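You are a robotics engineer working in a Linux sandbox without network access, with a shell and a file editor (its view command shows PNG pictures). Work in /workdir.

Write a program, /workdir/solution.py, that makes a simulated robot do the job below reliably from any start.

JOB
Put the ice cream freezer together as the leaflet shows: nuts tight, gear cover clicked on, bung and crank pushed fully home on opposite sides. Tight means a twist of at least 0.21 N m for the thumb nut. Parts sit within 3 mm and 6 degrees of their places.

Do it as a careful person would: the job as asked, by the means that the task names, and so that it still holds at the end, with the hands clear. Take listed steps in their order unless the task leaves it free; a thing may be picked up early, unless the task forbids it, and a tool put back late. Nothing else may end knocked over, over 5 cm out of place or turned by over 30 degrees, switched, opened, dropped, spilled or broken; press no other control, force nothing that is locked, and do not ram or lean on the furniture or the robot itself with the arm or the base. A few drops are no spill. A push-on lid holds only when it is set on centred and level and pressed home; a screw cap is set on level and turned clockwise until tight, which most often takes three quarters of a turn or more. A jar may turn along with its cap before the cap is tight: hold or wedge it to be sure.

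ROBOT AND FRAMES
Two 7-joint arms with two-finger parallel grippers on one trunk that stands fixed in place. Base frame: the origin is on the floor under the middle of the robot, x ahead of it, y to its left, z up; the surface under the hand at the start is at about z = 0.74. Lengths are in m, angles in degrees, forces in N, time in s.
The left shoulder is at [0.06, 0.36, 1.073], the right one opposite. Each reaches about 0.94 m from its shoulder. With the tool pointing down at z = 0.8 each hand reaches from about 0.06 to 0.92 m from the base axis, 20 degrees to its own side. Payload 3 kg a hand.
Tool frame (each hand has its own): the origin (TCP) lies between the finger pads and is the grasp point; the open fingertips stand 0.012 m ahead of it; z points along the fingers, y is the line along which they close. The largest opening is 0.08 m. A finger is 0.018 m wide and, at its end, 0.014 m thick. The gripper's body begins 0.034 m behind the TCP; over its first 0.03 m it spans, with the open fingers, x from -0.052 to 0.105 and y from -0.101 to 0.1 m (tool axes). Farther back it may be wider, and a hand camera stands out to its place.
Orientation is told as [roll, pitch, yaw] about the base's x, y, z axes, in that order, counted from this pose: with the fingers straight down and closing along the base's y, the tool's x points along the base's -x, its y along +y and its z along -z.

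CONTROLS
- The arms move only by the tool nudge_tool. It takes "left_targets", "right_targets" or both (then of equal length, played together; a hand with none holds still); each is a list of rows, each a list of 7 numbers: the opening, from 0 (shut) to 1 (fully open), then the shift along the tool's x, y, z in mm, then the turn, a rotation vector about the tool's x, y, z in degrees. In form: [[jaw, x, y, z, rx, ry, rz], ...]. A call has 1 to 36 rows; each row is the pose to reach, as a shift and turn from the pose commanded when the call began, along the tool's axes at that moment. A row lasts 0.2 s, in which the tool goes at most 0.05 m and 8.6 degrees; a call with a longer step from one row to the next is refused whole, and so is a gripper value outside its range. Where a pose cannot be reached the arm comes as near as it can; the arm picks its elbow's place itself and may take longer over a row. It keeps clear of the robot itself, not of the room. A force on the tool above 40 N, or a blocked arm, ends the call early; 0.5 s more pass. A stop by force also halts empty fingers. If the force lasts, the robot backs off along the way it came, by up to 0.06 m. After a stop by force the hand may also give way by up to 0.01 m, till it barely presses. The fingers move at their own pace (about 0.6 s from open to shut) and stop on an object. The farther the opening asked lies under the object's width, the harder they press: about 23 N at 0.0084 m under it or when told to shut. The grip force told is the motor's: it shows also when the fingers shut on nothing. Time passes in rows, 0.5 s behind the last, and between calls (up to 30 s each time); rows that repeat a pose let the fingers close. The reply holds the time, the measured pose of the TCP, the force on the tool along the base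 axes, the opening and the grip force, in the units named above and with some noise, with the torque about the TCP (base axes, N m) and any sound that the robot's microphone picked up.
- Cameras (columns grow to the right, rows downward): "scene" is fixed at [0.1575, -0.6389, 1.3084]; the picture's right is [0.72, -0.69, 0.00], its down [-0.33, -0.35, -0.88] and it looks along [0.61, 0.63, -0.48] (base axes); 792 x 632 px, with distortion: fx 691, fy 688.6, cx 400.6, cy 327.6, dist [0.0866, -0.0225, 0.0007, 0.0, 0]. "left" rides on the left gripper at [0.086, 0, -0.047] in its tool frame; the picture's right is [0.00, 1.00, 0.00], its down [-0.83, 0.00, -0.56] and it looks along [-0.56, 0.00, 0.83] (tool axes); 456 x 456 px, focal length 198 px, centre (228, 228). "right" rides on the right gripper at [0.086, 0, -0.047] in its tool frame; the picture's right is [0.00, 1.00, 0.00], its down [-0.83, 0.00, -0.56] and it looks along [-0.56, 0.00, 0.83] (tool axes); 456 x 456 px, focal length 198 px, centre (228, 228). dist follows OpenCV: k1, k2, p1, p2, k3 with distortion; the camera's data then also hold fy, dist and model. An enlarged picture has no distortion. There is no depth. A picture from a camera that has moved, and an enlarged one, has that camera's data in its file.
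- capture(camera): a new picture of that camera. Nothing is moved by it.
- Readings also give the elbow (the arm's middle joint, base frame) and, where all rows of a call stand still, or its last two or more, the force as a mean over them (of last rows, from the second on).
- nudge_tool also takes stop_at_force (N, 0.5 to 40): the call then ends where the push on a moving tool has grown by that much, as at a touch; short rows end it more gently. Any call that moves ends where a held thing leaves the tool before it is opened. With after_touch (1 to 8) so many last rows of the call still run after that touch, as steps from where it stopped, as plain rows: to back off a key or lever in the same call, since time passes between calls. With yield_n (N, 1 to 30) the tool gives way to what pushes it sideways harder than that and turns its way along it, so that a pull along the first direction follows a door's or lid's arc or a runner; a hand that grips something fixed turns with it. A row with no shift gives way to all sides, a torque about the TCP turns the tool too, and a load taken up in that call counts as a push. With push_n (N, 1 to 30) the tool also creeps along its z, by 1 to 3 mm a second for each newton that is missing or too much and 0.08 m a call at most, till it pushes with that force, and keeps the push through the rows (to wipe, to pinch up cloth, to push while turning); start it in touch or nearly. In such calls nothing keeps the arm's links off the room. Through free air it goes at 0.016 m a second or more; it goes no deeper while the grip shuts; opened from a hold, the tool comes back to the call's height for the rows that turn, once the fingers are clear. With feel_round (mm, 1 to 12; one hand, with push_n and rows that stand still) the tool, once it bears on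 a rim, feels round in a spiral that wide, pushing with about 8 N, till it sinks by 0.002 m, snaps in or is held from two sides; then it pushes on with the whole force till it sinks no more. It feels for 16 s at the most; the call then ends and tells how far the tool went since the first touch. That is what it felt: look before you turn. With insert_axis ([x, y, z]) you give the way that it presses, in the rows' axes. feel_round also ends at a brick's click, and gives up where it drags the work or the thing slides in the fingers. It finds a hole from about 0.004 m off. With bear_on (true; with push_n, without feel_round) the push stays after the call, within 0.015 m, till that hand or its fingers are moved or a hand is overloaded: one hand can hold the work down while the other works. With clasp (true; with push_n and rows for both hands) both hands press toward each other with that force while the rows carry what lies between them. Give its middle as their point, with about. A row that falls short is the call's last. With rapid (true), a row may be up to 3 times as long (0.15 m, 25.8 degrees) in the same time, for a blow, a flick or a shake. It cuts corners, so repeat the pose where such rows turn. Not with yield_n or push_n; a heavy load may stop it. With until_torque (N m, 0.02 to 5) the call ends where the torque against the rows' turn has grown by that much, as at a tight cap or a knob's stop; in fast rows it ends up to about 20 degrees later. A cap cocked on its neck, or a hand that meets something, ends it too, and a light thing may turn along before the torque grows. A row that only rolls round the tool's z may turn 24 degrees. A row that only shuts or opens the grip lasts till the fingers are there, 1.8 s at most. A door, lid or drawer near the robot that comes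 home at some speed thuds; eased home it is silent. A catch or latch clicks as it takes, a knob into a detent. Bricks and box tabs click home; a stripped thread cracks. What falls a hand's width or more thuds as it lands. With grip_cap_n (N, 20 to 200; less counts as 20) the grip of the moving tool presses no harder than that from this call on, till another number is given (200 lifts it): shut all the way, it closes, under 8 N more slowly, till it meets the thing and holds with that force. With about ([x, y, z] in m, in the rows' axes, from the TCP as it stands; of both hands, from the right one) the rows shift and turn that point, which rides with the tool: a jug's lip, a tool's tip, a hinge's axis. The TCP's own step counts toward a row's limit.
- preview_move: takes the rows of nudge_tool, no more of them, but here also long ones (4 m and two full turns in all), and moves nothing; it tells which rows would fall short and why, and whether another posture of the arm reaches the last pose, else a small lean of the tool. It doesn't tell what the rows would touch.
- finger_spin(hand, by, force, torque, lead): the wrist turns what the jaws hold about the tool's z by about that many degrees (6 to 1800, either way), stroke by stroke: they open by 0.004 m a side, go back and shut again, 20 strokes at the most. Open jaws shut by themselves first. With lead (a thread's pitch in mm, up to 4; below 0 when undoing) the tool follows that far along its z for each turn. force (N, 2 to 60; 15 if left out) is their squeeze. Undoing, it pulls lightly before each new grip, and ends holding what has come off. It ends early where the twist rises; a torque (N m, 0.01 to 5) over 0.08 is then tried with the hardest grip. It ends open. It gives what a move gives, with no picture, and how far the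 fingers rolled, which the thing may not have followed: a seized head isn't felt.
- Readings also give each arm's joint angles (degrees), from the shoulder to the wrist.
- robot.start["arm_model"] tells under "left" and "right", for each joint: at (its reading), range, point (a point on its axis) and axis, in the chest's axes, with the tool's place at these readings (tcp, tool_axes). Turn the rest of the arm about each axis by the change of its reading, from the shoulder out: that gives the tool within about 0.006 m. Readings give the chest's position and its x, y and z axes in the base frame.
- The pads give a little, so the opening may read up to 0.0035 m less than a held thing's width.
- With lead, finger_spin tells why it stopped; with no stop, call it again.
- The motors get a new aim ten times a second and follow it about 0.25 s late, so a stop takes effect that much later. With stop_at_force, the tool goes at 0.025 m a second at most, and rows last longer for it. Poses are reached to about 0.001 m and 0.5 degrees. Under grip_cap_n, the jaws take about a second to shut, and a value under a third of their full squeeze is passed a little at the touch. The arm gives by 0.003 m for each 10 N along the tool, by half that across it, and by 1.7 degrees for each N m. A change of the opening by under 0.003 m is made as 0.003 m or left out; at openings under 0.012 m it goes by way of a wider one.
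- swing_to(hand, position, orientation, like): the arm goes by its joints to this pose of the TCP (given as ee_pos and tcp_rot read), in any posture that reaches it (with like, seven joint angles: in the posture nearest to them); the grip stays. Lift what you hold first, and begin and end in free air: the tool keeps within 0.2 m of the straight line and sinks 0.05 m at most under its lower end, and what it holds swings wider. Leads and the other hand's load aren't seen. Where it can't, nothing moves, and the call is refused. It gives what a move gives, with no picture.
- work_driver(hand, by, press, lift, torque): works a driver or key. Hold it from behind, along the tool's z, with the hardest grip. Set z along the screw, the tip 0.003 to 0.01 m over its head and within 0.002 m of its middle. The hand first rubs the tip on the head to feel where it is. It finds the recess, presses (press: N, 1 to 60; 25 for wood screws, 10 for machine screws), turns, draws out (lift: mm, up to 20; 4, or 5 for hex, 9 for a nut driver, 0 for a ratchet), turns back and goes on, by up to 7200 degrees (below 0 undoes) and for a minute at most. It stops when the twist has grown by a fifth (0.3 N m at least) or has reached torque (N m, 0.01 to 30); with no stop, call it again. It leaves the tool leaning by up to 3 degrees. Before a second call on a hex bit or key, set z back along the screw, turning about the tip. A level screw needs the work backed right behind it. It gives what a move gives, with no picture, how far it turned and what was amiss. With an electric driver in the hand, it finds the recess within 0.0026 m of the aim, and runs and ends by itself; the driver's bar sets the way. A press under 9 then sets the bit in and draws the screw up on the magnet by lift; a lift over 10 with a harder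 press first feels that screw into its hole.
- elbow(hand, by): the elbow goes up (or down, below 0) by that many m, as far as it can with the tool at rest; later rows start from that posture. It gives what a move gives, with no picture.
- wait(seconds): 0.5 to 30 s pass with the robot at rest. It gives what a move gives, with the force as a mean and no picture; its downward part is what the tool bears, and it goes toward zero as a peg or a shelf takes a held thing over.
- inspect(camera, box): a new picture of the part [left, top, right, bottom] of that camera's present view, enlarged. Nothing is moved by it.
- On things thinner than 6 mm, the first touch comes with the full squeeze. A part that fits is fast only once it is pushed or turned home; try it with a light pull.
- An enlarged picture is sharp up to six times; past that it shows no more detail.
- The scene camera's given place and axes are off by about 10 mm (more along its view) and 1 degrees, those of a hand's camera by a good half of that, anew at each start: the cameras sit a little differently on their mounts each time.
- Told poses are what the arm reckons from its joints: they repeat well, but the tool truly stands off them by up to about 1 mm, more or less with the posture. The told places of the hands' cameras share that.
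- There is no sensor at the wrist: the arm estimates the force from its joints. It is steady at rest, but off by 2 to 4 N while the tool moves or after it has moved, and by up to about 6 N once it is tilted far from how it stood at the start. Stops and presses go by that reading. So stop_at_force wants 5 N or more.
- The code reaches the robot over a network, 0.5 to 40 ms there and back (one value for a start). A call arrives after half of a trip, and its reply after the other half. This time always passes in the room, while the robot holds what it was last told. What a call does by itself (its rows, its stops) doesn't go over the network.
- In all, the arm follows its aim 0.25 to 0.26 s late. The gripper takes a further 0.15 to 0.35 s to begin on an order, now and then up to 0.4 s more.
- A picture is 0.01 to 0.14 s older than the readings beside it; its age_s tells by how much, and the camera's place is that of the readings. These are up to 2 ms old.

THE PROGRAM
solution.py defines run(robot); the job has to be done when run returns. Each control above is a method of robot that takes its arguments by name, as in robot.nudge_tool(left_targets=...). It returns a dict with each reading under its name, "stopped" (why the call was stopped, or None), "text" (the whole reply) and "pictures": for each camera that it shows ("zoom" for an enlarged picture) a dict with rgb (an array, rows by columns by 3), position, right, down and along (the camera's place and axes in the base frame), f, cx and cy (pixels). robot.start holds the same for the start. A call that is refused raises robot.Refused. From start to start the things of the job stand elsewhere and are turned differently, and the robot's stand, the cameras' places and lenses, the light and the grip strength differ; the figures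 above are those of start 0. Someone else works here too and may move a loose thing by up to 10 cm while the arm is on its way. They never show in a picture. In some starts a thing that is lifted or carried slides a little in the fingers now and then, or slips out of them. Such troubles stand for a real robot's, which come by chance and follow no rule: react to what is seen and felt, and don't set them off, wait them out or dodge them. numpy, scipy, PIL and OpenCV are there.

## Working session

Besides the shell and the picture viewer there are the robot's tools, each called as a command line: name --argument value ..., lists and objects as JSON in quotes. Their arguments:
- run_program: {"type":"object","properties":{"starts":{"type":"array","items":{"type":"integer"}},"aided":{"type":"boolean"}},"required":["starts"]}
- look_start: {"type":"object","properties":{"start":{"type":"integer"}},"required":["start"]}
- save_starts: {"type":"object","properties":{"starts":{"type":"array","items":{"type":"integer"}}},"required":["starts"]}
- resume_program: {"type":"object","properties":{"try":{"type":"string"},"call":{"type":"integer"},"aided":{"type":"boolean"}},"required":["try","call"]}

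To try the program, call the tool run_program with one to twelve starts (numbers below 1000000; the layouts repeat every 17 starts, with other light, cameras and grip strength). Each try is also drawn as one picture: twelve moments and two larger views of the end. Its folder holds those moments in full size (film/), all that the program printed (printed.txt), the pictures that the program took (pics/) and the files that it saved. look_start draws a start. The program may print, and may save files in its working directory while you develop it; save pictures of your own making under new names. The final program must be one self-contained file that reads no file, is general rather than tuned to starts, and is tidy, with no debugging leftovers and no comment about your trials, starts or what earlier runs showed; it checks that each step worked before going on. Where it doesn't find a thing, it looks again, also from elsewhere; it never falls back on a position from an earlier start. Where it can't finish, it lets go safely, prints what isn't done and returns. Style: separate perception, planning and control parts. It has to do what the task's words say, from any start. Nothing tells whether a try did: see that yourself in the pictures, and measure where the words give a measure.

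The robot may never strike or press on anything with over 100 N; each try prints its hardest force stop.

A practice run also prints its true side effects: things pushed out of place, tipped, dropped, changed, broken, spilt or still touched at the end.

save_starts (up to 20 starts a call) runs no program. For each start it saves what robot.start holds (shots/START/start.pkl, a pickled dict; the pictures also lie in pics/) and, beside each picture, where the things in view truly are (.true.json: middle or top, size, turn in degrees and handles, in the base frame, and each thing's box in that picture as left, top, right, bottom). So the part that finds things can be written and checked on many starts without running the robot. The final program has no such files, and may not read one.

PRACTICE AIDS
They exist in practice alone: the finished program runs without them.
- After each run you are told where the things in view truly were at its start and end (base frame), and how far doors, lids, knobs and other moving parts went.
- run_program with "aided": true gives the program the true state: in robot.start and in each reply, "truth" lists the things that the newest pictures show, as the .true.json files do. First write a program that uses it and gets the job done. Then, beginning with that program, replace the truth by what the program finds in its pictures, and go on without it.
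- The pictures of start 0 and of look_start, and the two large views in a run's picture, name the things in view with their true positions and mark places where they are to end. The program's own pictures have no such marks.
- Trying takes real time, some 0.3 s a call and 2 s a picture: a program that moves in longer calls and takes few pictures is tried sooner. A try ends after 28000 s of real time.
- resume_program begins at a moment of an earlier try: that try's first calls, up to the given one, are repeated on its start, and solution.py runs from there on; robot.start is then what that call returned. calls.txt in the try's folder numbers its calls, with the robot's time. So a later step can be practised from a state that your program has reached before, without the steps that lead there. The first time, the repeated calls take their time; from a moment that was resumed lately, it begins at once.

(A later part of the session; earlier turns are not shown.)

```bash
cd /workdir/dev; cat p1_geometry.py p2_parts.py
```

```text
import contextlib
import functools
import itertools
from dataclasses import dataclass, field, replace

import cv2
import numpy as np
from scipy.spatial import cKDTree
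from scipy.spatial.transform import Rotation

# ----------------------------------------------------------------------------
# Geometry: poses are 4 x 4 matrices, lengths are in m, angles in degrees
# ----------------------------------------------------------------------------

MM = 0.001
X, Y, Z = np.eye(3)


def unit(v):
    v = np.asarray(v, float)
    return v / (np.linalg.norm(v, axis=-1, keepdims=True) + 1e-12)


def pose(position=(0, 0, 0), axes=None):
    T = np.eye(4)
    T[:3, 3] = position
    if axes is not None:
        T[:3, :3] = axes
    return T


def shift(x=0.0, y=0.0, z=0.0):
    return pose((x, y, z))


def turn(axis, degrees):
    return pose(axes=Rotation.from_rotvec(np.asarray(axis, float) * degrees, degrees=True).as_matrix())


def twist(v):
    """Pose made of a shift and a rotation vector (radians)."""
    return pose(v[:3], Rotation.from_rotvec(v[3:]).as_matrix())


def inverse(T):
    return pose(-T[:3, :3].T @ T[:3, 3], T[:3, :3].T)


def apply(T, points):
    return np.asarray(points, float) @ T[:3, :3].T + T[:3, 3]


def moved(T, offset):
    """The pose shifted along the base axes."""
    return pose(offset) @ T


def rotation_of(T):
    return Rotation.from_matrix(T[:3, :3]).as_rotvec(degrees=True)


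def heading(T):
    return float(np.degrees(np.arctan2(T[1, 0], T[0, 0])))


def lean(T):
    return float(np.degrees(np.arccos(np.clip(T[2, 2], -1, 1))))


def wrap(degrees, period=360.0):
    return (degrees + period / 2) % period - period / 2


def apart(A, B):
    """Distance and angle between two poses."""
    D = inverse(A) @ B
    return float(np.linalg.norm(D[:3, 3])), float(np.linalg.norm(rotation_of(D)))


def between(A, B, share):
    D = inverse(A) @ B
    return A @ twist(share * np.r_[D[:3, 3], np.radians(rotation_of(D))])


def flat(x, y, z, yaw=0.0):
    return shift(x, y, z) @ turn(Z, yaw)


ALONG_X = turn(Y, 90)


class Shape:
    """A part as solids (boxes and bodies of revolution) and as the edges that show in pictures.

    All measures given to it are in mm.
    """

    def __init__(self):
        self.boxes, self.lathes = [], []
        self.points, self.tangents, self.outlines = [], [], []

    def box(self, low, high, colour, frame=None):
        frame = np.eye(4) if frame is None else frame
        self.boxes.append((frame, np.array(low) * MM, np.array(high) * MM, colour))

    def lathe(self, profile, colour, frame=None):
        """The profile lists (radius, height) and runs out along the bottom, up, and back in."""
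        frame = np.eye(4) if frame is None else frame
        self.lathes.append((frame, np.array(profile, float) * MM, colour))

    def _edge(self, points, tangents, frame):
        frame = np.eye(4) if frame is None else frame
        self.points.append(apply(frame, points * MM))
        self.tangents.append(tangents @ frame[:3, :3].T)

    def ring(self, radius, height, count, frame=None):
        a = (np.arange(count) + 0.5) * 2 * np.pi / count
        c, s = np.cos(a), np.sin(a)
        self._edge(np.c_[radius * c, radius * s, np.full(count, height)], np.c_[-s, c, 0 * a], frame)

    def line(self, a, b, count, frame=None):
        a, b = np.array(a, float), np.array(b, float)
        share = (np.arange(count)[:, None] + 1.0) / (count + 1.0)
        self._edge(a + share * (b - a), np.tile(unit(b - a), (count, 1)), frame)

    def loop(self, corners, count, frame=None):
        for a, b in zip(corners, list(corners[1:]) + [corners[0]]):
            self.line(a, b, count, frame)

    def outline(self, low, high, count, frame=None):
        """The two contour lines of a cone between two (radius, height) pairs."""
        frame = np.eye(4) if frame is None else frame
        self.outlines.append((frame, np.array(low) * MM, np.array(high) * MM, count))

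    def edges(self, eye):
        """Points and tangents of all edges as seen from the eye (in the part's frame)."""
        points, tangents = list(self.points), list(self.tangents)
        for frame, (r0, z0), (r1, z1), count in self.outlines:
            e = apply(inverse(frame), eye)
            radius_at_eye = r0 + (r1 - r0) * (e[2] - z0) / (z1 - z0)
            if abs(radius_at_eye) >= np.hypot(e[0], e[1]):
                continue
            half = np.arccos(radius_at_eye / np.hypot(e[0], e[1]))
            share = (np.arange(count)[:, None] + 1.0) / (count + 1.0)
            for a in np.arctan2(e[1], e[0]) + np.array([half, -half]):
                ends = apply(frame, [[r * np.cos(a), r * np.sin(a), z] for r, z in ((r0, z0), (r1, z1))])
                points.append(ends[0] + share * (ends[1] - ends[0]))
                tangents.append(np.tile(unit(ends[1] - ends[0]), (count, 1)))
        return np.vstack(points), np.vstack(tangents)

    def hides(self, points, eye, slack=1.5 * MM):
        """Which of the points this shape hides from the eye."""
        hidden = np.zeros(len(points), bool)
        length = np.linalg.norm(eye - points, axis=1)
        centre, radius = self.ball()
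        if np.linalg.norm(np.cross(centre - points, unit(eye - points)), axis=1).min() > radius:
            return hidden
        for frame, low, high, _ in self.boxes:
            back = inverse(frame)
            o = apply(back, points)
            d = unit(apply(back, eye) - o) + 1e-9
            t0, t1 = (low + 0.2 * MM - o) / d, (high - 0.2 * MM - o) / d
            enter, leave = np.minimum(t0, t1).max(1), np.maximum(t0, t1).min(1)
            hidden |= (enter < leave) & (leave > slack) & (enter < length)
        for frame, profile, _ in self.lathes:
            back = inverse(frame)
            o = apply(back, points)
            d = unit(apply(back, eye) - o) + 1e-9
            for (r0, z0), (r1, z1) in zip(profile[:-1], profile[1:]):
                if abs(z1 - z0) < 1e-6:
                    t = (z0 - o[:, 2]) / d[:, 2]
                    r = np.hypot(o[:, 0] + t * d[:, 0], o[:, 1] + t * d[:, 1])
                    hidden |= (t > slack) & (t < length) & (r > min(r0, r1)) & (r < max(r0, r1))
                    continue
                slope = (r1 - r0) / (z1 - z0)
                r = r0 + slope * (o[:, 2] - z0)
                a = d[:, 0] ** 2 + d[:, 1] ** 2 - (slope * d[:, 2]) ** 2 + 1e-12
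                b = o[:, 0] * d[:, 0] + o[:, 1] * d[:, 1] - r * slope * d[:, 2]
                root = b * b - a * (o[:, 0] ** 2 + o[:, 1] ** 2 - r * r)
                for sign in (-1, 1):
                    t = (-b + sign * np.sqrt(np.maximum(root, 0))) / a
                    z = o[:, 2] + t * d[:, 2]
                    hidden |= (root > 1e-7) & (t > slack) & (t < length) & (z > min(z0, z1)) & (z < max(z0, z1))
        return hidden

    @functools.cache
    def hulls(self):
        """For each solid, points that span it."""
        found = [apply(frame, list(itertools.product(*zip(low, high)))) for frame, low, high, _ in self.boxes]
        for frame, profile, _ in self.lathes:
            found.append(apply(frame, [(r * np.cos(a), r * np.sin(a), z)
                                       for r, z in profile for a in np.arange(16) * np.pi / 8]))
        return found

    @functools.cache
    def ball(self):
        """Middle and radius of a ball round the shape."""
        points = np.vstack(self.hulls())
        centre = (points.min(0) + points.max(0)) / 2
        return centre, float(np.linalg.norm(points - centre, axis=1).max())

    @functools.cache
    def skin(self, spacing=4 * MM):
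        """Points on the surface, with their normals and colours."""
        points, normals, colours = [], [], []

        def add(frame, p, n, colour):
            points.append(apply(frame, p))
            normals.append(np.broadcast_to(n, p.shape) @ frame[:3, :3].T)
            colours.extend([colour] * len(p))

        def ticks(a, b):
            count = max(1, int(np.ceil(abs(b - a) / spacing)))
            return a + (b - a) * (np.arange(count) + 0.5) / count

        for frame, low, high, colour in self.boxes:
            for k, (side, sign) in itertools.product(range(3), ((low, -1), (high, 1))):
                axes = [[side[k]] if i == k else ticks(low[i], high[i]) for i in range(3)]
                add(frame, np.array(list(itertools.product(*axes))), sign * np.eye(3)[k], colour)
        for frame, profile, colour in self.lathes:
            for a, b in zip(profile[:-1], profile[1:]):
                along, length = unit(b - a), np.linalg.norm(b - a)
                for r, z in a + ticks(0, length)[:, None] * along:
                    w = ticks(0, 2 * np.pi * max(r, 3 * MM)) / max(r, 3 * MM)
                    c, s = np.cos(w), np.sin(w)
                    add(frame, np.c_[r * c, r * s, 0 * w + z], np.c_[along[1] * c, along[1] * s, 0 * w - along[0]], colour)
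        return np.vstack(points), np.vstack(normals), np.array(colours)

    def distance(self, points):
        """Distance from the points to the shape's boxes and solid cylinders; 0 inside them."""
        best = np.full(len(points), np.inf)
        for frame, low, high, _ in self.boxes:
            p = apply(inverse(frame), points)
            best = np.minimum(best, np.linalg.norm(np.maximum(np.maximum(low - p, p - high), 0), axis=1))
        for frame, profile, _ in self.lathes:
            p = apply(inverse(frame), points)
            out = np.maximum(np.hypot(p[:, 0], p[:, 1]) - profile[:, 0].max(), 0)
            up = np.maximum(np.maximum(profile[:, 1].min() - p[:, 2], p[:, 2] - profile[:, 1].max()), 0)
            best = np.minimum(best, np.hypot(out, up))
        return best


# ----------------------------------------------------------------------------
# The parts, each in its own frame: z up from its foot, x toward the crank side
# ----------------------------------------------------------------------------

STUD_SPAN, STUD_TOP, LUG_TOP, RIM_TOP = 104.0, 199.0, 177.0, 165.0
SPOUT_END, SPOUT_HEIGHT = 110.0, 105.0
SOCKET_END, SOCKET_HEIGHT, FRAME_PLATE = 106.0, 21.0, 10.0


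def square(half, z):
    return [(half, half, z), (-half, half, z), (-half, -half, z), (half, -half, z)]


def tub_shape():
    s = Shape()
    s.lathe([(0, 0), (79, 0), (90.5, RIM_TOP), (79.5, RIM_TOP), (68, 14), (0, 14)], "wood")
    corners = np.radians(11.25 + 22.5 * np.arange(16))
    for radius, z, count in ((91.8, RIM_TOP - 0.2, 4), (79.9, RIM_TOP - 0.2, 4), (81.3, 0, 2)):
        s.loop([(radius * np.cos(a), radius * np.sin(a), z) for a in corners], count)
    for angle in (90, -90, 0):
        lug = turn(Z, angle)
        s.box((84, -14, RIM_TOP), (116, 14, LUG_TOP), "green", lug)
        s.box((88, -10, 130), (99, 10, RIM_TOP), "green", lug)
        s.loop([(84.2, -13.7, 176.8), (115.8, -13.7, 176.8), (115.8, 13.7, 176.8), (84.2, 13.7, 176.8)], 5, lug)
    spout = shift(z=SPOUT_HEIGHT * MM) @ turn(Y, -90)
    s.lathe([(10.9, 85), (10.9, SPOUT_END), (6, SPOUT_END), (6, 85)], "brass", spout)
    s.outline((10.9, 90), (10.9, SPOUT_END), 8, spout)
    s.ring(10.9, SPOUT_END, 24, spout)
    s.ring(7.7, SPOUT_END, 16, spout)
    s.lathe([(58, 14), (58, 32), (55, 32), (47, 14)], "mirror")
    s.ring(58.3, 32, 24)
    s.ring(54.9, 32, 24)
    return s


@functools.cache
def lugs_shape():
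    """The lugs on the tub's rim."""
    s = Shape()
    for angle in (90, -90, 0):
        s.box((84, -14, 130), (116, 14, LUG_TOP), "green", turn(Z, angle))
    return s


def stud_shape():
    s = Shape()
    s.lathe([(3, LUG_TOP), (3, STUD_TOP - 1), (2.2, STUD_TOP), (0, STUD_TOP)], "mirror")
    s.outline((2.9, LUG_TOP + 1), (2.9, STUD_TOP - 1), 20)
    s.ring(2.2, STUD_TOP, 16)
    return s


def bung_shape():
    s = Shape()
    peg = shift(z=10 * MM) @ ALONG_X
    s.box((-18, -10, 0), (0, 10, 20), "wood")
    s.lathe([(6, 0), (6, 16), (4.3, 18.8), (0, 18.8)], "wood", peg)
    s.outline((6, 0), (6, 16), 8, peg)
    s.ring(4.3, 18.8, 14, peg)
    for j in (9.4, -9.4):
        for k in (9.4, -9.4):
            s.line((-18, j, 10 + k), (0, j, 10 + k), 5)
        for x in (-17.6, -0.6):
            s.line((x, j, 0), (x, j, 20), 5)
            s.line((x, -10, 10 + j), (x, 10, 10 + j), 5)
    return s


def can_shape():
    s = Shape()
    s.lathe([(0, 0), (46, 0), (46, 140), (44.4, 140)], "mirror")
    s.lathe([(44.4, 140), (44.4, 3), (0, 3)], "dark")
    s.ring(44.4, 140, 64)
    s.ring(46, 140, 32)
    s.outline((46, 5), (46, 140), 12)
    return s


def dasher_shape():
    s = Shape()
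    s.lathe([(0, 0), (4.5, 0), (4.5, 170), (0, 170)], "mirror")
    s.box((-3.45, -3.45, 170), (3.45, 3.45, 194), "mirror")
    s.outline((4.5, 115), (4.5, 170), 12)
    for a, b in zip(square(3.45, 170), square(3.45, 192)):
        s.line(a, b, 6)
    s.loop(square(3.45, 192), 3)
    s.loop(square(1.5, 194), 2)
    for angle in (0, 90, 180, 270):
        wing, wooden = turn(Z, angle), angle % 180 == 90
        half = 2.5 if wooden else 1.6
        s.box((33, -half, 22), (40.5, half, 111), "wood" if wooden else "mirror", wing)
        for z in (22, 63, 104):
            s.box((4, -1.6, z), (33, 1.6, z + 7), "mirror", wing)
        for j in (1, -1):
            s.line((6, j * 1.6, 111), (33, j * 1.6, 111), 6, wing)
            s.line((40.5, j * half, 24), (40.5, j * half, 111), 10, wing)
    return s


def block_shape():
    s = Shape()
    s.box((-45, -45, 0), (45, 45, 21), "wood")
    s.loop(square(45, 21), 14)
    s.loop(square(45, 0), 8)
    return s


def lid_shape():
    s = Shape()
    s.lathe([(5.3, 0), (51.5, 0), (51.5, 10), (49.2, 12), (15, 12), (15, 28), (5.3, 28), (5.3, 0)], "steel")
    s.ring(49.2, 12, 56)
    s.ring(15, 28, 24)
    s.ring(15, 12, 24)
    s.ring(5.3, 28, 24)
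    s.outline((15, 12), (15, 28), 4)
    return s


def frame_shape():
    s = Shape()
    plate, end, top = FRAME_PLATE, SOCKET_END, 30
    s.lathe([(5.6, 0), (37, 0), (37, 21.2), (32.9, 21.2), (32.9, plate), (5.6, plate), (5.6, 0)], "green")
    for radius, z, count in ((37, 21.2, 40), (32.9, 21.2, 40), (32.9, plate, 30), (5.6, plate, 20), (37, 0, 30)):
        s.ring(radius, z, count)
    for k in (1, -1):
        s.box((-14, min(k * 35, k * 118), 0), (14, max(k * 35, k * 118), plate), "green")
        for z in (0, plate):
            s.line((-14, k * 118, z), (14, k * 118, z), 6)
            for j in (14, -14):
                s.line((j, k * 38, z), (j, k * 118, z), 12)
        s.ring(3.6, plate, 14, shift(y=k * STUD_SPAN * MM))
        s.line((40.4, k * 9, top), (end, k * 9, top), 12)
        s.line((38, k * 11, 0), (end, k * 11, 0), 12)
        s.line((end, k * 9, plate), (end, k * 9, top), 5)
    s.loop([(end, j, SOCKET_HEIGHT + k) for j, k, _ in square(6, 0)], 4)
    s.box((36, -11, 0), (end, 11, top - 2), "green")
    s.box((40.4, -9, 12), (end, 9, top), "green")
    for x in (40.4, end):
        s.line((x, -9, top), (x, 9, top), 6)
    return s


def nut_shape():
    s = Shape()
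    s.lathe([(3.2, 0), (9, 0), (9, 4), (13.7, 4), (13.7, 14), (13, 15), (3.2, 15), (3.2, 0)], "brass")
    s.ring(13.1, 15, 32)
    s.ring(3.2, 15, 24)
    return s


def gear_shape():
    s = Shape()
    s.lathe([(0, 0), (28.5, 0), (28.5, 2), (19.2, 6.6), (0, 6.6)], "brass")
    s.box((-9.6, -9.6, 6), (9.6, 9.6, 22), "brass")
    s.loop(square(9.6, 22), 7)
    s.loop(square(3.85, 22), 6)
    s.ring(19.2, 6.6, 24)
    s.ring(28, 1.5, 24)
    for a, b in zip(square(9.6, 8), square(9.6, 22)):
        s.line(a, b, 4)
    return s


def cover_shape():
    s = Shape()
    dome = [(37.1, 3.5), (36.4, 13.5), (30.3, 19.9), (12, 28.9), (12.1, 40)]
    s.lathe([(0, 0), (32, 0), (32, 3.5), *dome, (10.3, 41.5), (0, 41.5)], "green")
    for low, high, count in zip(dome, dome[1:], (40, 12, 32, 20)):
        s.outline(low, high, 4)
        s.ring(*low, count)
    s.ring(10.7, 41, 16)
    return s


def crank_shape():
    """The shank points along -x from the hub's face and the arm hangs along -z."""
    s = Shape()
    s.box((-38, -4, -4), (0, 4, 4), "mirror")
    for j in (4, -4):
        s.line((-38, j, -4), (-38, j, 4), 3)
        s.line((-38, -4, j), (-38, 4, j), 3)
        for k in (4, -4):
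            s.line((-38, j, k), (0, j, k), 8)
    s.lathe([(0, 0), (12, 0), (12, 26), (0, 26)], "green", ALONG_X)
    s.outline((12, 1), (12, 25), 6, ALONG_X)
    s.ring(11.7, 0.8, 20, ALONG_X)
    s.ring(11.7, 25.7, 20, ALONG_X)
    s.box((19.6, -6.8, -80), (25.1, 6.8, -10), "green")
    for x, y in itertools.product((19.6, 25.1), (6.8, -6.8)):
        s.line((x, y, -14), (x, y, -60), 8)
    handle = shift(z=-72 * MM) @ ALONG_X
    profile = [(0, 25), (7, 25), (12, 35), (12, 87.5), (7.3, 95.1), (0, 95.1)]
    s.lathe(profile, "red", handle)
    for a, b, count in zip(profile[1:4], profile[2:5], (3, 12, 3)):
        s.outline(a, b, count, handle)
    s.ring(7.3, 95.1, 14, handle)
    return s


@functools.cache
def hand_shape(gap, whole=True):
    """A hand in its tool frame, with the fingers this far apart."""
    s = Shape()
    half = gap / MM / 2
    for side in (turn(Z, 0), turn(Z, 180)):
        s.box((-9, half, -8), (9, half + 14, 12), "finger", side)
        s.box((-10, half + 4, -20), (10, half + 21, -8), "finger", side)
        s.box((-11, half + 4, -34), (11, half + 27, -20), "finger", side)
    s.box((-22, -103, -110), (22, 104, -34), "body")
    if whole:
        s.box((-32, -80, -108), (32, 80, -44), "body")
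        s.box((-53, -25, -81), (-30, 25, -42), "body")
        s.box((72, -15, -83), (112, 15, -46), "body")
        s.box((25, -6, -98), (80, 6, -70), "body")
        s.box((-32, -95, -152), (32, 100, -108), "body")
        s.lathe([(0, -290), (47, -290), (47, -105), (0, -105)], "body")
    return s
```

```bash
cd /workdir/dev; cat p5_control.py p6_job.py
```

```text
# ----------------------------------------------------------------------------
# Control: moves the hands and takes pictures
# ----------------------------------------------------------------------------

class Trouble(Exception):
    """Something went otherwise than planned."""


class Rig:
    """The robot with its newest readings."""

    def __init__(self, robot):
        self.robot, self.reading = robot, robot.start
        self.hands = {side: Hand(self, side) for side in SIDES}
        self.clicks = 0

    def act(self, control, **arguments):
        """Runs a control; tells why it stopped early, if it did."""
        try:
            self.reading = getattr(self.robot, control)(**arguments)
        except self.robot.Refused as refusal:
            raise Trouble(f"{control} was refused: {refusal}") from None
        self.clicks += sum("click" in line or "snap" in line for line in self.reading["text"].splitlines() if line.startswith("heard"))
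        return self.reading["stopped"]

    def stance(self, side):
        return Stance(side, {key: hand.pose for key, hand in self.hands.items()},
                      {key: hand.gap for key, hand in self.hands.items()})

    def picture(self, side, box=None):
        if box is None:
            return self.robot.capture(camera=side)["pictures"][side]
        return self.robot.inspect(camera=side, box=[int(round(edge)) for edge in box])["pictures"]["zoom"]


class Hand:
    """One arm with its gripper."""

    def __init__(self, rig, side):
        self.rig, self.side = rig, side
        self.opening, self.held_width = FULL_GAP, 0.0

    def read(self, name):
        return self.rig.reading[f"{self.side}_{name}"]

    @property
    def pose(self):
        return tool_pose(self.read("ee_pos"), *self.read("tcp_rot")[::-1])

    @property
    def gap(self):
        return self.read("finger_gap")

    @property
    def slipped(self):
        """Whether the jaws have shut where they held something."""
        return self.gap < self.held_width / 2

    @property
    def twist(self):
        """The torque on the tool against a turn about its z."""
        return -float(self.pose[:3, 2] @ self.read("wrist_torque"))

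    @property
    def wound(self):
        """How far the wrist is turned about the tool's z from the middle of its range."""
        return (self.read("joint angles")[6] - ROLL_MIDDLE) * (1 if self.side == "right" else -1)

    def play(self, rows, **options):
        """Plays rows of shift (mm) and turn; tells why the call stopped, if it did."""
        targets = [[self.opening / FULL_GAP, *map(float, row)] for row in rows]
        stopped = self.rig.act("nudge_tool", **{f"{self.side}_targets": targets}, **options)
        if self.slipped:
            raise Trouble(f"the load slipped out of the {self.side} hand")
        return stopped

    def follow(self, poses, **options):
        while poses:
            steps = [inverse(self.pose) @ tool for tool in poses[:36]]
            steps = list(itertools.takewhile(lambda step: np.linalg.norm(rotation_of(step)) < 165, steps))
            if stopped := self.play([np.r_[step[:3, 3] / MM, rotation_of(step)] for step in steps], **options):
                return stopped
            distance, angle = apart(self.pose, poses[len(steps) - 1])
            if distance > 0.015 or angle > 5:
                raise Trouble(f"the {self.side} arm fell short")
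            poses = poses[len(steps):]
        return None

    def move(self, goal, step=0.02, angle=6.0, **options):
        return self.follow(sweep(self.pose, goal, step, angle), **options)

    def shift_by(self, offset, step=0.02, **options):
        return self.move(moved(self.pose, offset), step, **options)

    def set_jaws(self, opening):
        if opening != self.opening:
            self.opening, self.held_width = opening, 0.0
            self.play(np.zeros((2, 6)))

    def take_hold(self, width):
        """Shuts the jaws; tells whether they met something about that wide."""
        self.set_jaws(0.0)
        if max(width - 4.5 * MM, MM) < self.gap < width + 2.5 * MM:
            self.held_width = self.gap
        return self.held_width > 0

    def roll(self, degrees, opening, step=24.0, lead=0.0, **options):
        """Sets the jaws and turns the hand about its axis, going ahead by the lead for each turn."""
        self.opening, count = opening, max(int(np.ceil(abs(degrees) / step)), 1)
        angles = np.r_[0, 0, np.arange(1, count + 1) / count * degrees]
        return self.play([(0, 0, lead / MM * angle / 360, 0, 0, angle) for angle in angles], **options)

    def stir(self, way, radius):
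        """Pushes lightly along the way and circles once, so that the load drops into its hole."""
        across = radius * unit(np.cross(way, X + 2 * Y + 3 * Z))
        circle = [apply(turn(way, angle), across) for angle in range(0, 400, 24)]
        self.follow([moved(self.pose, 2.2 * MM * way + offset) for offset in [0, *circle, 0]])

    def press(self, point, way, force):
        """Presses on the point with the fingertips, along the way; tells whether the force was reached."""
        corners = np.array([(9, 0, 12), (-9, 0, 12)]) * MM @ self.pose[:3, :3].T
        touching = pose(point - max(corners, key=lambda corner: corner @ way), self.pose[:3, :3])
        self.move(moved(touching, -6 * MM * way), step=0.008)
        stopped = self.move(moved(touching, 0.06 * way), step=1.5 * MM, stop_at_force=force)
        self.shift_by(-0.02 * way, step=0.008)
        return bool(stopped)


# ----------------------------------------------------------------------------
# Skills: looking, travelling, picking up and setting down
# ----------------------------------------------------------------------------

PARKED = {"left": tool_pose((0.42, 0.50, 1.12), -25, 5), "right": tool_pose((0.42, -0.50, 1.12), 25, 5)}
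LOOKOUTS = {
    "left": [tool_pose((0.60, 0.42, 1.12)), tool_pose((0.66, 0.30, 1.12), -70), tool_pose((0.66, 0.12, 1.12), 45, 10)],
    "right": [tool_pose((0.62, -0.32, 1.12)), tool_pose((0.66, -0.17, 1.12), 70), tool_pose((0.62, -0.02, 1.12), -45, 10)],
}
TABLE_MIDDLE = np.array([(0.62, -0.1, 0.8), (0.62, 0.26, 0.8), (0.9, -0.1, 0.9), (0.9, 0.26, 0.9)])


class Worker:
    """The robot's skills with the parts on the table."""

    def __init__(self, robot):
        self.rig, self.scene = Rig(robot), Scene()
        self.hands, self.tub = self.rig.hands, self.scene["tub"]
        self.bracing = None
        self.last_seen, self.picked_from, self.shunned = {}, {}, []

    def other(self, hand):
        return self.hands["right" if hand.side == "left" else "left"]

    def load_of(self, hand):
        return next((thing for thing in self.scene.known() if thing.carrier is hand), None)

    def surroundings(self, but=(), hand=None):
        """The parts, but these and what they carry; with a hand, the other hand too."""
        solids = [(thing.shape, thing.pose) for thing in self.scene.known(but) if thing.carrier not in but]
        if hand:
            solids.append((hand_shape(round(self.other(hand).gap, 3)), self.other(hand).pose))
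        return Surroundings(solids, self.shunned)

    # Travelling

    def travel(self, hand, goal):
        load = self.load_of(hand)
        around = self.surroundings([load] if load else [], hand)
        poses = Router(hand.side, hand.pose, goal, max(hand.gap, hand.opening), load, around).plan()
        if poses is None:
            raise Trouble(f"no clear way for the {hand.side} hand")
        if hand.follow(poses):
            raise Trouble(f"the {hand.side} hand was stopped on its way")

    def park(self, hand):
        if hand is not self.bracing and apart(hand.pose, PARKED[hand.side])[0] > 0.02:
            self.travel(hand, PARKED[hand.side])

    def reach(self, tools, opening, sides=SIDES):
        """Brings a free hand to the handiest of these tool poses; gives that hand."""
        around, options = self.surroundings(), []
        for hand, tool in itertools.product((self.hands[side] for side in sides), tools):
            distance, angle = apart(hand.pose, tool)
            options.append((tool_cost(hand.side, [tool], opening, around) + 3 * distance + angle / 100, hand, tool))
        cost, hand, tool = min(options, key=lambda option: option[0])
        if not np.isfinite(cost):
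            raise Trouble("no hand has room at the tub")
        self.park(self.other(hand))
        hand.opening = opening
        self.travel(hand, tool)
        return hand

    # Looking

    def look(self, hand, *subjects):
        """One picture for each subject: the whole view for None, else enlarged round these points."""
        stance, views = self.rig.stance(hand.side), []
        camera = hand.pose @ CAMERA @ twist(self.scene.mounts[hand.side])
        for points in subjects:
            box = None if points is None else box_round(apply(inverse(camera), points))
            if points is None or box is not None:
                views.append(self.scene.view(self.rig.picture(hand.side, box), stance))
        return views

    def survey(self):
        """Finds the parts and calibrates both cameras on them."""
        scene, wide, close = self.scene, [], []
        for side, hand in self.hands.items():
            self.park(self.other(hand))
            for lookout in LOOKOUTS[side]:
                self.travel(hand, lookout)
                views = self.look(hand, None, TABLE_MIDDLE)
                wide.append(views[0])
                close += views[1:]
        if not scene.find_tub(wide):
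            raise Trouble("the tub was not found")
        for thing in scene.things.values():
            if not thing.known:
                self.find(thing, wide)
        scene.calibrate([thing for thing in scene.known() if thing.carrier is None], wide + close)

    def find(self, thing, views):
        if thing.name != "dasher":
            return self.scene.find(thing, views)
        block = self.scene["block"]
        if not (block.known and self.scene.confirm(block, views)):
            self.scene.find(block, views)
        return self.scene.find_dasher(views)

    def lose(self, thing):
        """Forgets where a part is; gives the trouble that this means."""
        self.last_seen[thing] = thing.position
        thing.put(None)
        return Trouble(f"the {thing.name} is not where it should be")

    def search(self, thing):
        """Looks for a part from one lookout after the other."""
        near, views = self.last_seen.get(thing, TABLE_MIDDLE.mean(0)), []
        for side in SIDES if near[1] > 0 else SIDES[::-1]:
            hand = self.hands[side]
            self.park(self.other(hand))
            for lookout in sorted(LOOKOUTS[side], key=lambda tool: np.linalg.norm(tool[:2, 3] - near[:2])):
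                self.travel(hand, lookout)
                views += self.look(hand, None)
                if len(views) > 1 and self.find(thing, views):
                    return
        raise Trouble(f"the {thing.name} was not found")

    # Picking up and setting down

    def grip(self, hand, thing, grasp):
        self.park(self.other(hand))
        hand.opening = grasp.opening
        self.travel(hand, moved(thing.pose @ grasp.tool, HOVER * Z))
        views = self.look(hand, thing.outline)
        if not (self.scene.track_fitted if thing.carrier is self.tub else self.scene.confirm)(thing, views):
            raise self.lose(thing)
        goal = thing.pose @ grasp.tool
        hand.move(moved(goal, 0.035 * Z))
        stopped = hand.move(moved(goal, 0.008 * Z), stop_at_force=10) or hand.move(goal, stop_at_force=10)
        if stopped or not hand.take_hold(grasp.width):
            self.let_go(hand, grasp.opening)
            raise self.lose(thing)
        if thing.carrier is not self.tub:
            self.picked_from[thing] = thing.pose, thing.carrier
        seen = inverse(hand.pose) @ thing.pose
        thing.put(hand.pose @ shift(y=-apply(seen, grasp.tool[:3, 3])[1]) @ seen, hand)

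    def let_go(self, hand, opening, carrier=None, way=Z, distance=0.06):
        if load := self.load_of(hand):
            load.put(load.pose, carrier)
        hand.set_jaws(opening)
        hand.shift_by(way * 0.015, step=0.008)
        hand.shift_by(way * (distance - 0.015))

    def check_load(self, hand, views=None):
        thing = self.load_of(hand)
        if not self.scene.track_load(thing, views or self.look(hand, thing.outline)):
            raise Trouble(f"the {thing.name} does not sit well in the hand")

    def pick_up(self, thing, choice):
        hand = self.hands[choice.side]
        self.grip(hand, thing, choice.grasp)
        hand.shift_by(0.01 * Z, step=0.005)
        hand.shift_by(0.02 * Z, step=0.01)
        self.check_load(hand)
        return hand

    def set_down(self, hand, where, carrier=None):
        thing = self.load_of(hand)
        self.travel(hand, moved(where @ inverse(thing.local), 0.025 * Z))
        hand.move(moved(where @ inverse(thing.local), -0.5 * MM * Z), stop_at_force=8)
        self.let_go(hand, hand.gap + 0.02)
        thing.put(where, carrier)
        if not self.scene.confirm(thing, self.look(hand, thing.outline)):
            raise self.lose(thing)

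    def slide_tub(self, goal):
        """Slides and turns the tub, held by its rim or by a lug."""
        tub = self.tub

        def cost(side, grasp):
            tools = [where @ grasp.tool for where in [tub.pose] + sweep(tub.pose, goal, 0.04, 20)]
            if np.ptp([Posture.of(side, tool).roll for tool in tools]) > 200:
                return np.inf
            return (grasp.cost + 60 * drag_twist(tub.pose, goal, grasp.tool)
                    + tool_cost(side, tools[:1], grasp.opening, own) + tool_cost(side, tools, grasp.opening, around))

        for _ in range(4):
            distance, angle = apart(tub.pose, goal)
            if distance < 0.015 and angle < 7:
                return
            around = self.surroundings([tub])
            own = Surroundings([(lugs_shape() if piece is tub else piece.shape, piece.pose) for piece in self.scene.pieces(tub)])
            options = [(cost(side, grasp), side, grasp) for side in SIDES for grasp in grasps_for(tub)]
            least, side, grasp = min(options, key=lambda option: option[0])
            if not np.isfinite(least):
                break
            hand = self.hands[side]
            self.grip(hand, tub, grasp)
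            hold = inverse(tub.local)
            hand.follow([moved(where @ hold, 2 * MM * Z) for where in sweep(tub.pose, goal, 0.008, 3)] + [goal @ hold])
            self.let_go(hand, grasp.opening, distance=0.1)
            tub.put(tub.lying(*tub.position[:2], tub.yaw))
            if not self.scene.confirm(tub, self.look(hand, None), 0.028, 12):
                raise self.lose(tub)
        raise Trouble("the tub could not be brought within reach")

    # Getting out of trouble

    def recover(self):
        """Frees both hands and takes them up: a load goes back to where it was picked up."""
        self.rig.act("wait", seconds=1)
        self.bracing = None
        for hand in self.hands.values():
            load = self.load_of(hand)
            if load and (hand.slipped or load is self.tub):
                self.lose(load)
            if not self.load_of(hand):
                hand.set_jaws(min(max(hand.opening, hand.gap + 0.012), FULL_GAP))
                if hand.pose[2, 3] < ABOVE_ALL - 0.01:
                    self.travel(hand, lifted(hand.side, hand.pose, ABOVE_ALL))
        for hand in self.hands.values():
            if load := self.load_of(hand):
                self.park(self.other(hand))
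                self.set_down(hand, *self.picked_from[load])

    def persist(self, task, *arguments, tries=8):
        """Does the task; after a trouble it frees the hands and starts the task again."""
        self.shunned = []
        for remaining in reversed(range(tries)):
            try:
                if remaining < tries - 1:
                    self.recover()
                return task(*arguments)
            except Trouble:
                self.shunned += [hand.pose for hand in self.hands.values()]
                if not remaining:
                    raise

    def withdraw(self):
        """Lets go of everything, without dropping it, and takes the hands away."""
        with contextlib.suppress(Trouble):
            self.persist(self.recover, tries=2)
        for hand in self.hands.values():
            with contextlib.suppress(Trouble):
                if self.load_of(hand):
                    hand.move(moved(hand.pose, (TABLE - hand.pose[2, 3]) * Z), stop_at_force=8)
                    self.let_go(hand, min(hand.gap + 0.02, FULL_GAP))
                self.park(hand)
```

```bash
cd /workdir/dev; cat p7_assembly.py
```

```text
# ----------------------------------------------------------------------------
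# The job, step by step as the leaflet shows it
# ----------------------------------------------------------------------------

BUNG_STATION = flat(0.695, 0.072, TABLE, -62)
BUILD_STATION = flat(0.672, 0.052, TABLE, -135)
FRAME_SEAT = 178.0
NUT_PITCH, NUT_OPENING, NUT_STROKE = 1.0 * MM, 0.036, 300.0
TIGHT, PUSH, PRESS = 0.25, 15.0, 32.0


@dataclass
class Brace:
    """Poses on the tub in which the open fingers of one hand take up a sideways push."""

    side: str
    tools: list
    opening: float


@dataclass
class Place:
    """Where a part goes, in the tub's frame, and how it gets there.

    It is lined up with its guide at the given distances from its seat, has surely gone in once it
    is nearer than engaged, and is let go no nearer than release.
    """

    position: tuple
    guide: str
    distances: tuple
    engaged: float
    release: float = -3 * MM
    way: np.ndarray = field(default_factory=lambda: -Z)
    station: np.ndarray = field(default_factory=lambda: BUILD_STATION)
    brace: Brace = None

    @property
    def pose(self):
        return pose(np.array(self.position) * MM)

    @property
    def sides(self):
        return [side for side in SIDES if not self.brace or side != self.brace.side]


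AT_WALL = Brace("right", [tool_pose((0.096, 0, 0.155), 0, tilt) for tilt in (10, 0, -8)], 0.06)
AT_HUB = Brace("left", [tool_pose((-0.046, 0, 0.195), 0, tilt) for tilt in (-12, -20)], 0.03)
PLACES = {
    "bung": Place((-SPOUT_END, 0, SPOUT_HEIGHT - 10), "tub", (0.035, 0.023), 0.012,
                  way=X, station=BUNG_STATION, brace=AT_WALL),
    "can": Place((0, 0, 14), "tub", (0.17,), 0.005),
    "dasher": Place((0, 0, 18), "can", (0.16,), 0.004),
    "lid": Place((0, 0, 146), "dasher", (0.076,), 0.008, 0.004),
    "frame": Place((0, 0, FRAME_SEAT), "tub", (0.045, 0.026), 0.004),
    "first nut": Place((0, STUD_SPAN, FRAME_SEAT + FRAME_PLATE), "first stud", (0.034, 0.02), 0.008),
    "second nut": Place((0, -STUD_SPAN, FRAME_SEAT + FRAME_PLATE), "second stud", (0.034, 0.02), 0.008),
    "gear": Place((0, 0, FRAME_SEAT + FRAME_PLATE), "dasher", (0.064,), 0.005, 0.001),
    "cover": Place((0, 0, FRAME_SEAT + 17), "frame", (0.03,), 0.006),
    "crank": Place((SOCKET_END, 0, FRAME_SEAT + SOCKET_HEIGHT), "frame", (0.056, 0.044), 0.026, 0.016,
                   way=-X, brace=AT_HUB),
}
ORDER = list(PLACES)


def turns_of(thing):
    """The turns about its axis that leave the part as it was."""
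    return [turn(Z, angle) for angle in np.arange(0, 360, thing.period or 15)]


class Fitting:
    """Plans how a part gets from the table to its seat."""

    def __init__(self, thing, seat, surroundings):
        place = PLACES[thing.name]
        back = -seat[:3, :3] @ place.way
        grasps = [grasp for grasp in grasps_for(thing) if not grasp.makeshift]
        self.planner = GraspPlanner(grasps, surroundings, place.sides)
        self.goals = [moved(seat, back * max(place.release + 2 * MM, 0)) @ spin for spin in turns_of(thing)]
        self.approach = back * place.distances[0]

    def choose(self, start):
        return self.planner.choose(start, self.goals, self.approach)


class Assembly(Worker):
    """Puts the freezer together."""

    def __init__(self, robot):
        super().__init__(robot)
        self.to_do = list(ORDER)

    def build(self):
        self.persist(self.survey, tries=3)
        first, second = self.scene["first nut"], self.scene["second nut"]
        if first.known and second.known and first.position[1] > second.position[1]:
            first.local, second.local = second.local, first.local
        while self.to_do:
            self.rig.clicks = 0
            self.persist(self.fit, self.scene[self.to_do[0]])
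            self.to_do.pop(0)

    def fit(self, thing):
        place = PLACES[thing.name]
        self.find_lost()
        choice = None if self.engaged(thing) else self.plan(thing)
        if place.brace:
            self.brace(place)
        if choice:
            self.insert(thing, choice)
        self.secure(thing)
        if place.brace:
            self.stop_bracing(place)
        self.verify(thing)

    # Where the parts belong

    def seat_of(self, thing):
        """The part's pose once it is fitted, as its guide stands."""
        place = PLACES[thing.name]
        guide, seat = self.scene[place.guide], self.tub.pose @ place.pose
        if guide.kind == "stud":
            return moved(seat, (guide.position - seat[:3, 3]) * (1, 1, 0))
        if guide is self.tub:
            return seat
        spin = heading(guide.local) if guide.period else 0
        return self.tub.pose @ flat(*guide.local[:2, 3], 0, spin) @ place.pose

    def way_in(self, thing):
        return self.tub.pose[:3, :3] @ PLACES[thing.name].way

    def short(self, thing):
        """How far the part is from its seat, along its way in."""
        return float((self.seat_of(thing)[:3, 3] - thing.position) @ self.way_in(thing))

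    def engaged(self, thing):
        return thing.carrier is self.tub and self.short(thing) < PLACES[thing.name].engaged

    # Getting ready

    def find_lost(self):
        for thing in self.scene.things.values():
            if not thing.known and not self.fell_into_place(thing):
                self.search(thing)

    def fell_into_place(self, thing):
        if thing.name != self.to_do[0] or thing not in self.last_seen:
            return False
        seat = self.seat_of(thing)
        if np.linalg.norm(np.cross(self.last_seen[thing] - seat[:3, 3], self.way_in(thing))) > 0.04:
            return False
        thing.put(seat, self.tub)
        if not self.review(thing):
            thing.put(None)
        return thing.known

    def solids(self, but, station):
        """The parts, but these, as they would stand with the tub at that station."""
        there = station @ inverse(self.tub.pose)
        return [(other.shape, there @ other.pose if self.tub in (other, other.carrier) else other.pose)
                for other in self.scene.known(but)]

    def foresee(self, thing):
        """The part's fitting as it will be in its turn, with the tub at its station."""
        place, before = PLACES[thing.name], [self.scene[name] for name in ORDER[:ORDER.index(thing.name)]]
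        fitted = [(other.shape, place.station @ PLACES[other.name].pose) for other in before]
        return Fitting(thing, place.station @ place.pose, Surroundings(fitted + self.solids([thing, *before], place.station)))

    def tub_track(self, radius, stations):
        """Points on the table that lie within this radius of the tub's way to these stations."""
        stations = [self.tub.pose] + stations
        way = [self.tub.pose] + [where for a, b in zip(stations, stations[1:]) for where in sweep(a, b, 0.02, 180)]
        circle = np.array([turn(Z, angle)[:3, 0] for angle in range(0, 360, 6)])
        return np.vstack([where[:3, 3] + share * radius * circle for where in way for share in (0.3, 0.65, 1)])

    def loose(self):
        """The parts that still lie on the table."""
        return [self.scene[name] for name in self.to_do if self.scene[name].known and self.scene[name].carrier is None]

    def in_tubs_way(self, station):
        track = cKDTree(self.tub_track(0.09, [station])[:, :2])
        return [thing for thing in self.loose() if track.query(thing.outline[:, :2])[0].min() < 0.008]

    def set_aside(self, thing, other_choice=None):
        """Moves a part to a free place from which it can be fitted in its turn; tells whether that was possible."""
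        fitting, planner = self.foresee(thing), GraspPlanner(grasps_for(thing), self.surroundings([thing]))
        if thing.name == "dasher" or not planner.access(thing.pose) or not fitting.choose(None):
            return False
        taken = [apply(other.pose, other.shape.skin(6 * MM)[0]) for other in self.scene.known([thing])]
        taken.append(self.tub_track(0.12, [PLACES[name].station for name in self.to_do[:2]]))
        options = []
        for place in free_places(thing, np.vstack(taken))[::3]:
            goals = [thing.lying(*place, thing.yaw + angle) for angle in range(0, 360, 30)]
            for group in ([goal] for goal in goals) if thing.period else [goals]:
                if other_choice and other_choice.blocked_by(thing.shape, group[0]):
                    continue
                if (later := fitting.choose(group[0])) and (now := planner.choose(thing.pose, group)):
                    options.append((later.cost + now.cost + 8 * np.linalg.norm(place - thing.spot[:2]), now))
            if len(options) > (24 if thing.period else 8):
                break
        if options:
            choice = min(options, key=lambda option: option[0])[1]
            self.set_down(self.pick_up(thing, choice), choice.goal)
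        return bool(options)

    def make_room(self, thing, choose):
        """Moves the neighbours without which a choice can be made; tells whether any was moved."""
        neighbours = sorted(set(self.loose()) - {thing}, key=lambda other: np.linalg.norm(other.spot - thing.spot))
        for group in [[other] for other in neighbours] + [neighbours]:
            if choice := choose(self.surroundings([thing, *group])):
                if any(self.set_aside(other, choice) for other in group if choice.blocked_by(other.shape, other.pose)):
                    return True
        return False

    def shove_tub(self, thing):
        """Slides the tub away from a part that lies too near it; tells whether that was possible."""
        away = (self.tub.position - thing.spot) * (1, 1, 0)
        for distance, angle in itertools.product((0.05, 0.09, 0.13), (0, 35, -35, 70, -70)):
            goal = moved(self.tub.pose, distance * apply(turn(Z, angle), unit(away)))
            if 0.63 < goal[0, 3] < 0.8 and set(self.in_tubs_way(goal)) <= {thing}:
                planner = GraspPlanner(grasps_for(thing), Surroundings(self.solids([thing], goal)))
                if planner.access(thing.pose):
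                    self.slide_tub(goal)
                    return True
        return False

    def bring_tub(self, station):
        """Clears the tub's way and its station, and slides it there."""
        for name in self.to_do[:2]:
            for thing in self.in_tubs_way(PLACES[name].station):
                self.set_aside(thing)
        for thing in self.loose():
            if not self.foresee(thing).choose(thing.pose):
                self.set_aside(thing)
        self.slide_tub(station)

    def plan(self, thing):
        """The hand and the grasp for fitting the part, after moving what has to be moved."""
        def fitting(around):
            return Fitting(thing, self.seat_of(thing), around)

        def access(around):
            return GraspPlanner(grasps_for(thing), around).access(thing.pose)

        station = PLACES[thing.name].station
        for _ in range(5):
            distance, angle = apart(self.tub.pose, station)
            if distance > 0.03 or angle > 15:
                self.bring_tub(station)
            around = self.surroundings([thing])
            if choice := fitting(around).choose(thing.pose):
                return choice
            if not fitting(around).choose(None):
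                helped = self.make_room(thing, lambda others: fitting(others).choose(None))
            elif not access(around):
                helped = self.make_room(thing, access) or self.shove_tub(thing)
            else:
                helped = self.set_aside(thing)
            if not helped:
                self.bring_tub(station)
        raise Trouble(f"no grasp serves for the {thing.name}")

    # Putting in

    def see_tub(self, views):
        if not self.scene.track_tub(views):
            raise self.lose(self.tub)

    def brace(self, place):
        """Sets open fingers against the far side, so that the tub cannot slide away under a push."""
        brace, tub = place.brace, self.tub
        tools = [tub.pose @ moved(tool @ turn(Z, flip), 6 * MM * place.way) for tool in brace.tools for flip in (180, 0)]
        around = self.surroundings()
        hold = inverse(tub.pose) @ min(tools, key=lambda tool: tool_cost(brace.side, [tool], brace.opening, around))
        hand = self.reach([moved(tub.pose @ hold, 0.05 * Z)], brace.opening, [brace.side])
        self.see_tub(self.look(hand, tub.outline))
        if hand.move(tub.pose @ hold, stop_at_force=10):
            raise Trouble("the bracing hand met something")
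        hand.move(tub.pose @ moved(hold, -9 * MM * place.way), step=0.002, stop_at_force=6)
        self.bracing = hand

    def stop_bracing(self, place):
        hand, self.bracing = self.bracing, None
        hand.shift_by(8 * MM * self.tub.pose[:3, :3] @ place.way)
        hand.shift_by(0.07 * Z)

    def sight(self, hand, thing):
        """Measures the tub, the part's guide and the part in the hand in the same pictures."""
        guide, way = self.scene[PLACES[thing.name].guide], self.way_in(thing)
        ahead = thing.outline + way * min(self.short(thing), 0.04)
        views = self.look(hand, self.tub.outline, np.vstack([thing.outline, ahead]))
        self.check_load(hand, views)
        self.see_tub(views)
        if guide is not self.tub:
            self.scene.track_fitted(guide, views)

    def aim(self, thing, spin, distance):
        """The tool pose that holds the part this far short of its seat."""
        return moved(self.seat_of(thing) @ spin, -distance * self.way_in(thing)) @ inverse(thing.local)

    def line_up(self, hand, thing, spin):
        for distance in PLACES[thing.name].distances:
            hand.move(self.aim(thing, spin, distance), step=0.006)
            self.sight(hand, thing)
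            hand.move(self.aim(thing, spin, distance), step=0.006)

    def push_in(self, hand, thing, spin):
        """Pushes the part toward its seat, stirring it where it catches; tells whether it went in."""
        place = PLACES[thing.name]
        if self.short(thing) > 0.05:
            hand.move(self.aim(thing, spin, 0.028), step=0.008, stop_at_force=10)
        for radius in (0, 1.3 * MM, 2.4 * MM):
            if radius:
                hand.stir(self.way_in(thing), radius)
            hand.move(self.aim(thing, spin, place.release), step=1.5 * MM, stop_at_force=PUSH)
            if self.short(thing) < place.engaged:
                return True
        return False

    def back_out(self, hand, thing):
        hand.shift_by(min(self.short(thing) - PLACES[thing.name].distances[0], 0) * self.way_in(thing), step=0.006)

    def insert(self, thing, choice):
        spin = pose(axes=(inverse(self.seat_of(thing)) @ choice.goal)[:3, :3])
        hand = self.pick_up(thing, choice)
        self.travel(hand, self.aim(thing, spin, PLACES[thing.name].distances[0]))
        for _ in range(3):
            self.line_up(hand, thing, spin)
            if self.push_in(hand, thing, spin):
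                away = {"bung": -self.way_in(thing), "crank": -hand.pose[:3, 2]}.get(thing.name, Z)
                self.let_go(hand, choice.grasp.width + 0.014, self.tub, away, 0.04)
                return
            self.back_out(hand, thing)
        raise Trouble(f"the {thing.name} does not go in")

    # Making fast

    def secure(self, thing):
        if thing.kind == "nut":
            self.tighten(thing)
        elif thing.kind == "lid":
            self.press_home(thing, (0, 0, 28), [0], 0.016)
        elif thing.kind == "cover":
            self.press_home(thing, (0, 0, 41.5), [0, -15], 0.0)
            if not self.rig.clicks:
                raise Trouble("the cover did not click")
        elif thing.kind == "bung":
            self.press_home(thing, (-18, 0, 10), [38], 0.0)
        elif thing.kind == "crank":
            self.press_home(thing, (26, 0, 0), [8], 0.0)

    def press_home(self, thing, point, pitches, gap):
        """Pushes the part along its way in with the fingertips, at this point of it (mm)."""
        place, way, point = PLACES[thing.name], self.way_in(thing), apply(thing.pose, np.array(point) * MM)
        yaws = [heading(pose(axes=np.c_[-way, Y, Z]))] if place.brace else range(0, 360, 15)
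        tools = [tool_pose(point - 0.024 * way, yaw, pitch) @ turn(Z, flip) for yaw in yaws for pitch in pitches for flip in (0, 180)]
        hand = self.reach(tools, gap + 0.014, place.sides)
        hand.set_jaws(gap)
        pressed = hand.press(point, way, PRESS)
        hand.set_jaws(0.04)
        thing.put(moved(thing.pose, self.short(thing) * way), self.tub)
        if not pressed:
            raise Trouble(f"the {thing.name} could not be pressed home")

    def see_nut(self, hand, nut):
        if not self.scene.track_fitted(nut, self.look(hand, nut.outline), -Z):
            raise self.lose(nut)
        return nut.position

    def tighten(self, nut):
        """Turns the nut down its stud, stroke by stroke, till the fingers feel it hold."""
        hand = self.reach([tool_pose(nut.position + 0.04 * Z, yaw) for yaw in range(0, 360, 15)], NUT_OPENING)
        hand.roll(30 - hand.wound, NUT_OPENING)
        seen = self.see_nut(hand, nut)
        hand.roll(-180, NUT_OPENING)
        middle = (seen + self.see_nut(hand, nut)) / 2
        if hand.move(pose(middle + 0.0125 * Z, upright(hand.pose)[:3, :3]), step=0.004, stop_at_force=10):
            raise Trouble(f"the hand met the {nut.name}")
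        for _ in range(12):
            hand.roll(-NUT_STROKE / 2 - hand.wound, NUT_OPENING)
            hand.roll(15, 0.0)
            if hand.gap < 0.02:
                raise self.lose(nut)
            if hand.roll(NUT_STROKE - 15, 0.0, lead=NUT_PITCH, until_torque=TIGHT + 0.03) and self.holds_fast(hand):
                nut.put(moved(nut.pose, -self.short(nut) * Z), self.tub)
                self.let_go(hand, 0.04)
                return
        raise Trouble(f"the {nut.name} does not get tight")

    @staticmethod
    def holds_fast(hand):
        """Turns on slowly; tells whether the nut stands still, its corners forcing the jaws apart under a tight twist."""
        if hand.wound > NUT_STROKE / 2 - 65:
            hand.roll(-90, NUT_OPENING)
        twists, gaps = [], []
        for _ in range(10):
            hand.roll(7, 0.0, step=3.5)
            twists.append(hand.twist)
            gaps.append(hand.gap)
            if gaps[-1] > min(gaps) + 0.9 * MM and sum(twist > TIGHT for twist in twists) > 1:
                return True
        return False

    # Checking

    def review(self, thing):
        """Looks at a part on the tub with an empty hand; tells whether it shows there."""
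        top = np.r_[thing.position[:2], thing.outline[:, 2].max()]
        tools = [aimed_at(top, distance, yaw, pitch) for distance in (0.17, 0.23) for yaw in range(0, 360, 15) for pitch in (0, -20)]
        back = inverse(self.tub.pose)
        tools = [tool for tool in tools if not self.tub.shape.hides(apply(back, [top]), (back @ tool @ CAMERA)[:3, 3]).any()]
        hand = self.reach(tools, 0.06)
        views = self.look(hand, self.tub.outline, thing.outline[thing.outline[:, 2] > top[2] - 0.05])
        self.see_tub(views)
        return self.scene.track_fitted(thing, views, self.way_in(thing))

    def verify(self, thing):
        if not self.review(thing):
            raise self.lose(thing)
        if self.short(thing) > 2.5 * MM:
            raise Trouble(f"the {thing.name} is not home")


def run(robot):
    job = Assembly(robot)
    try:
        job.build()
    except Trouble as trouble:
        print(f"Stopped: {trouble}. Not done: {', '.join(job.to_do)}.")
    else:
        print("The freezer is put together.")
    finally:
        job.withdraw()
```

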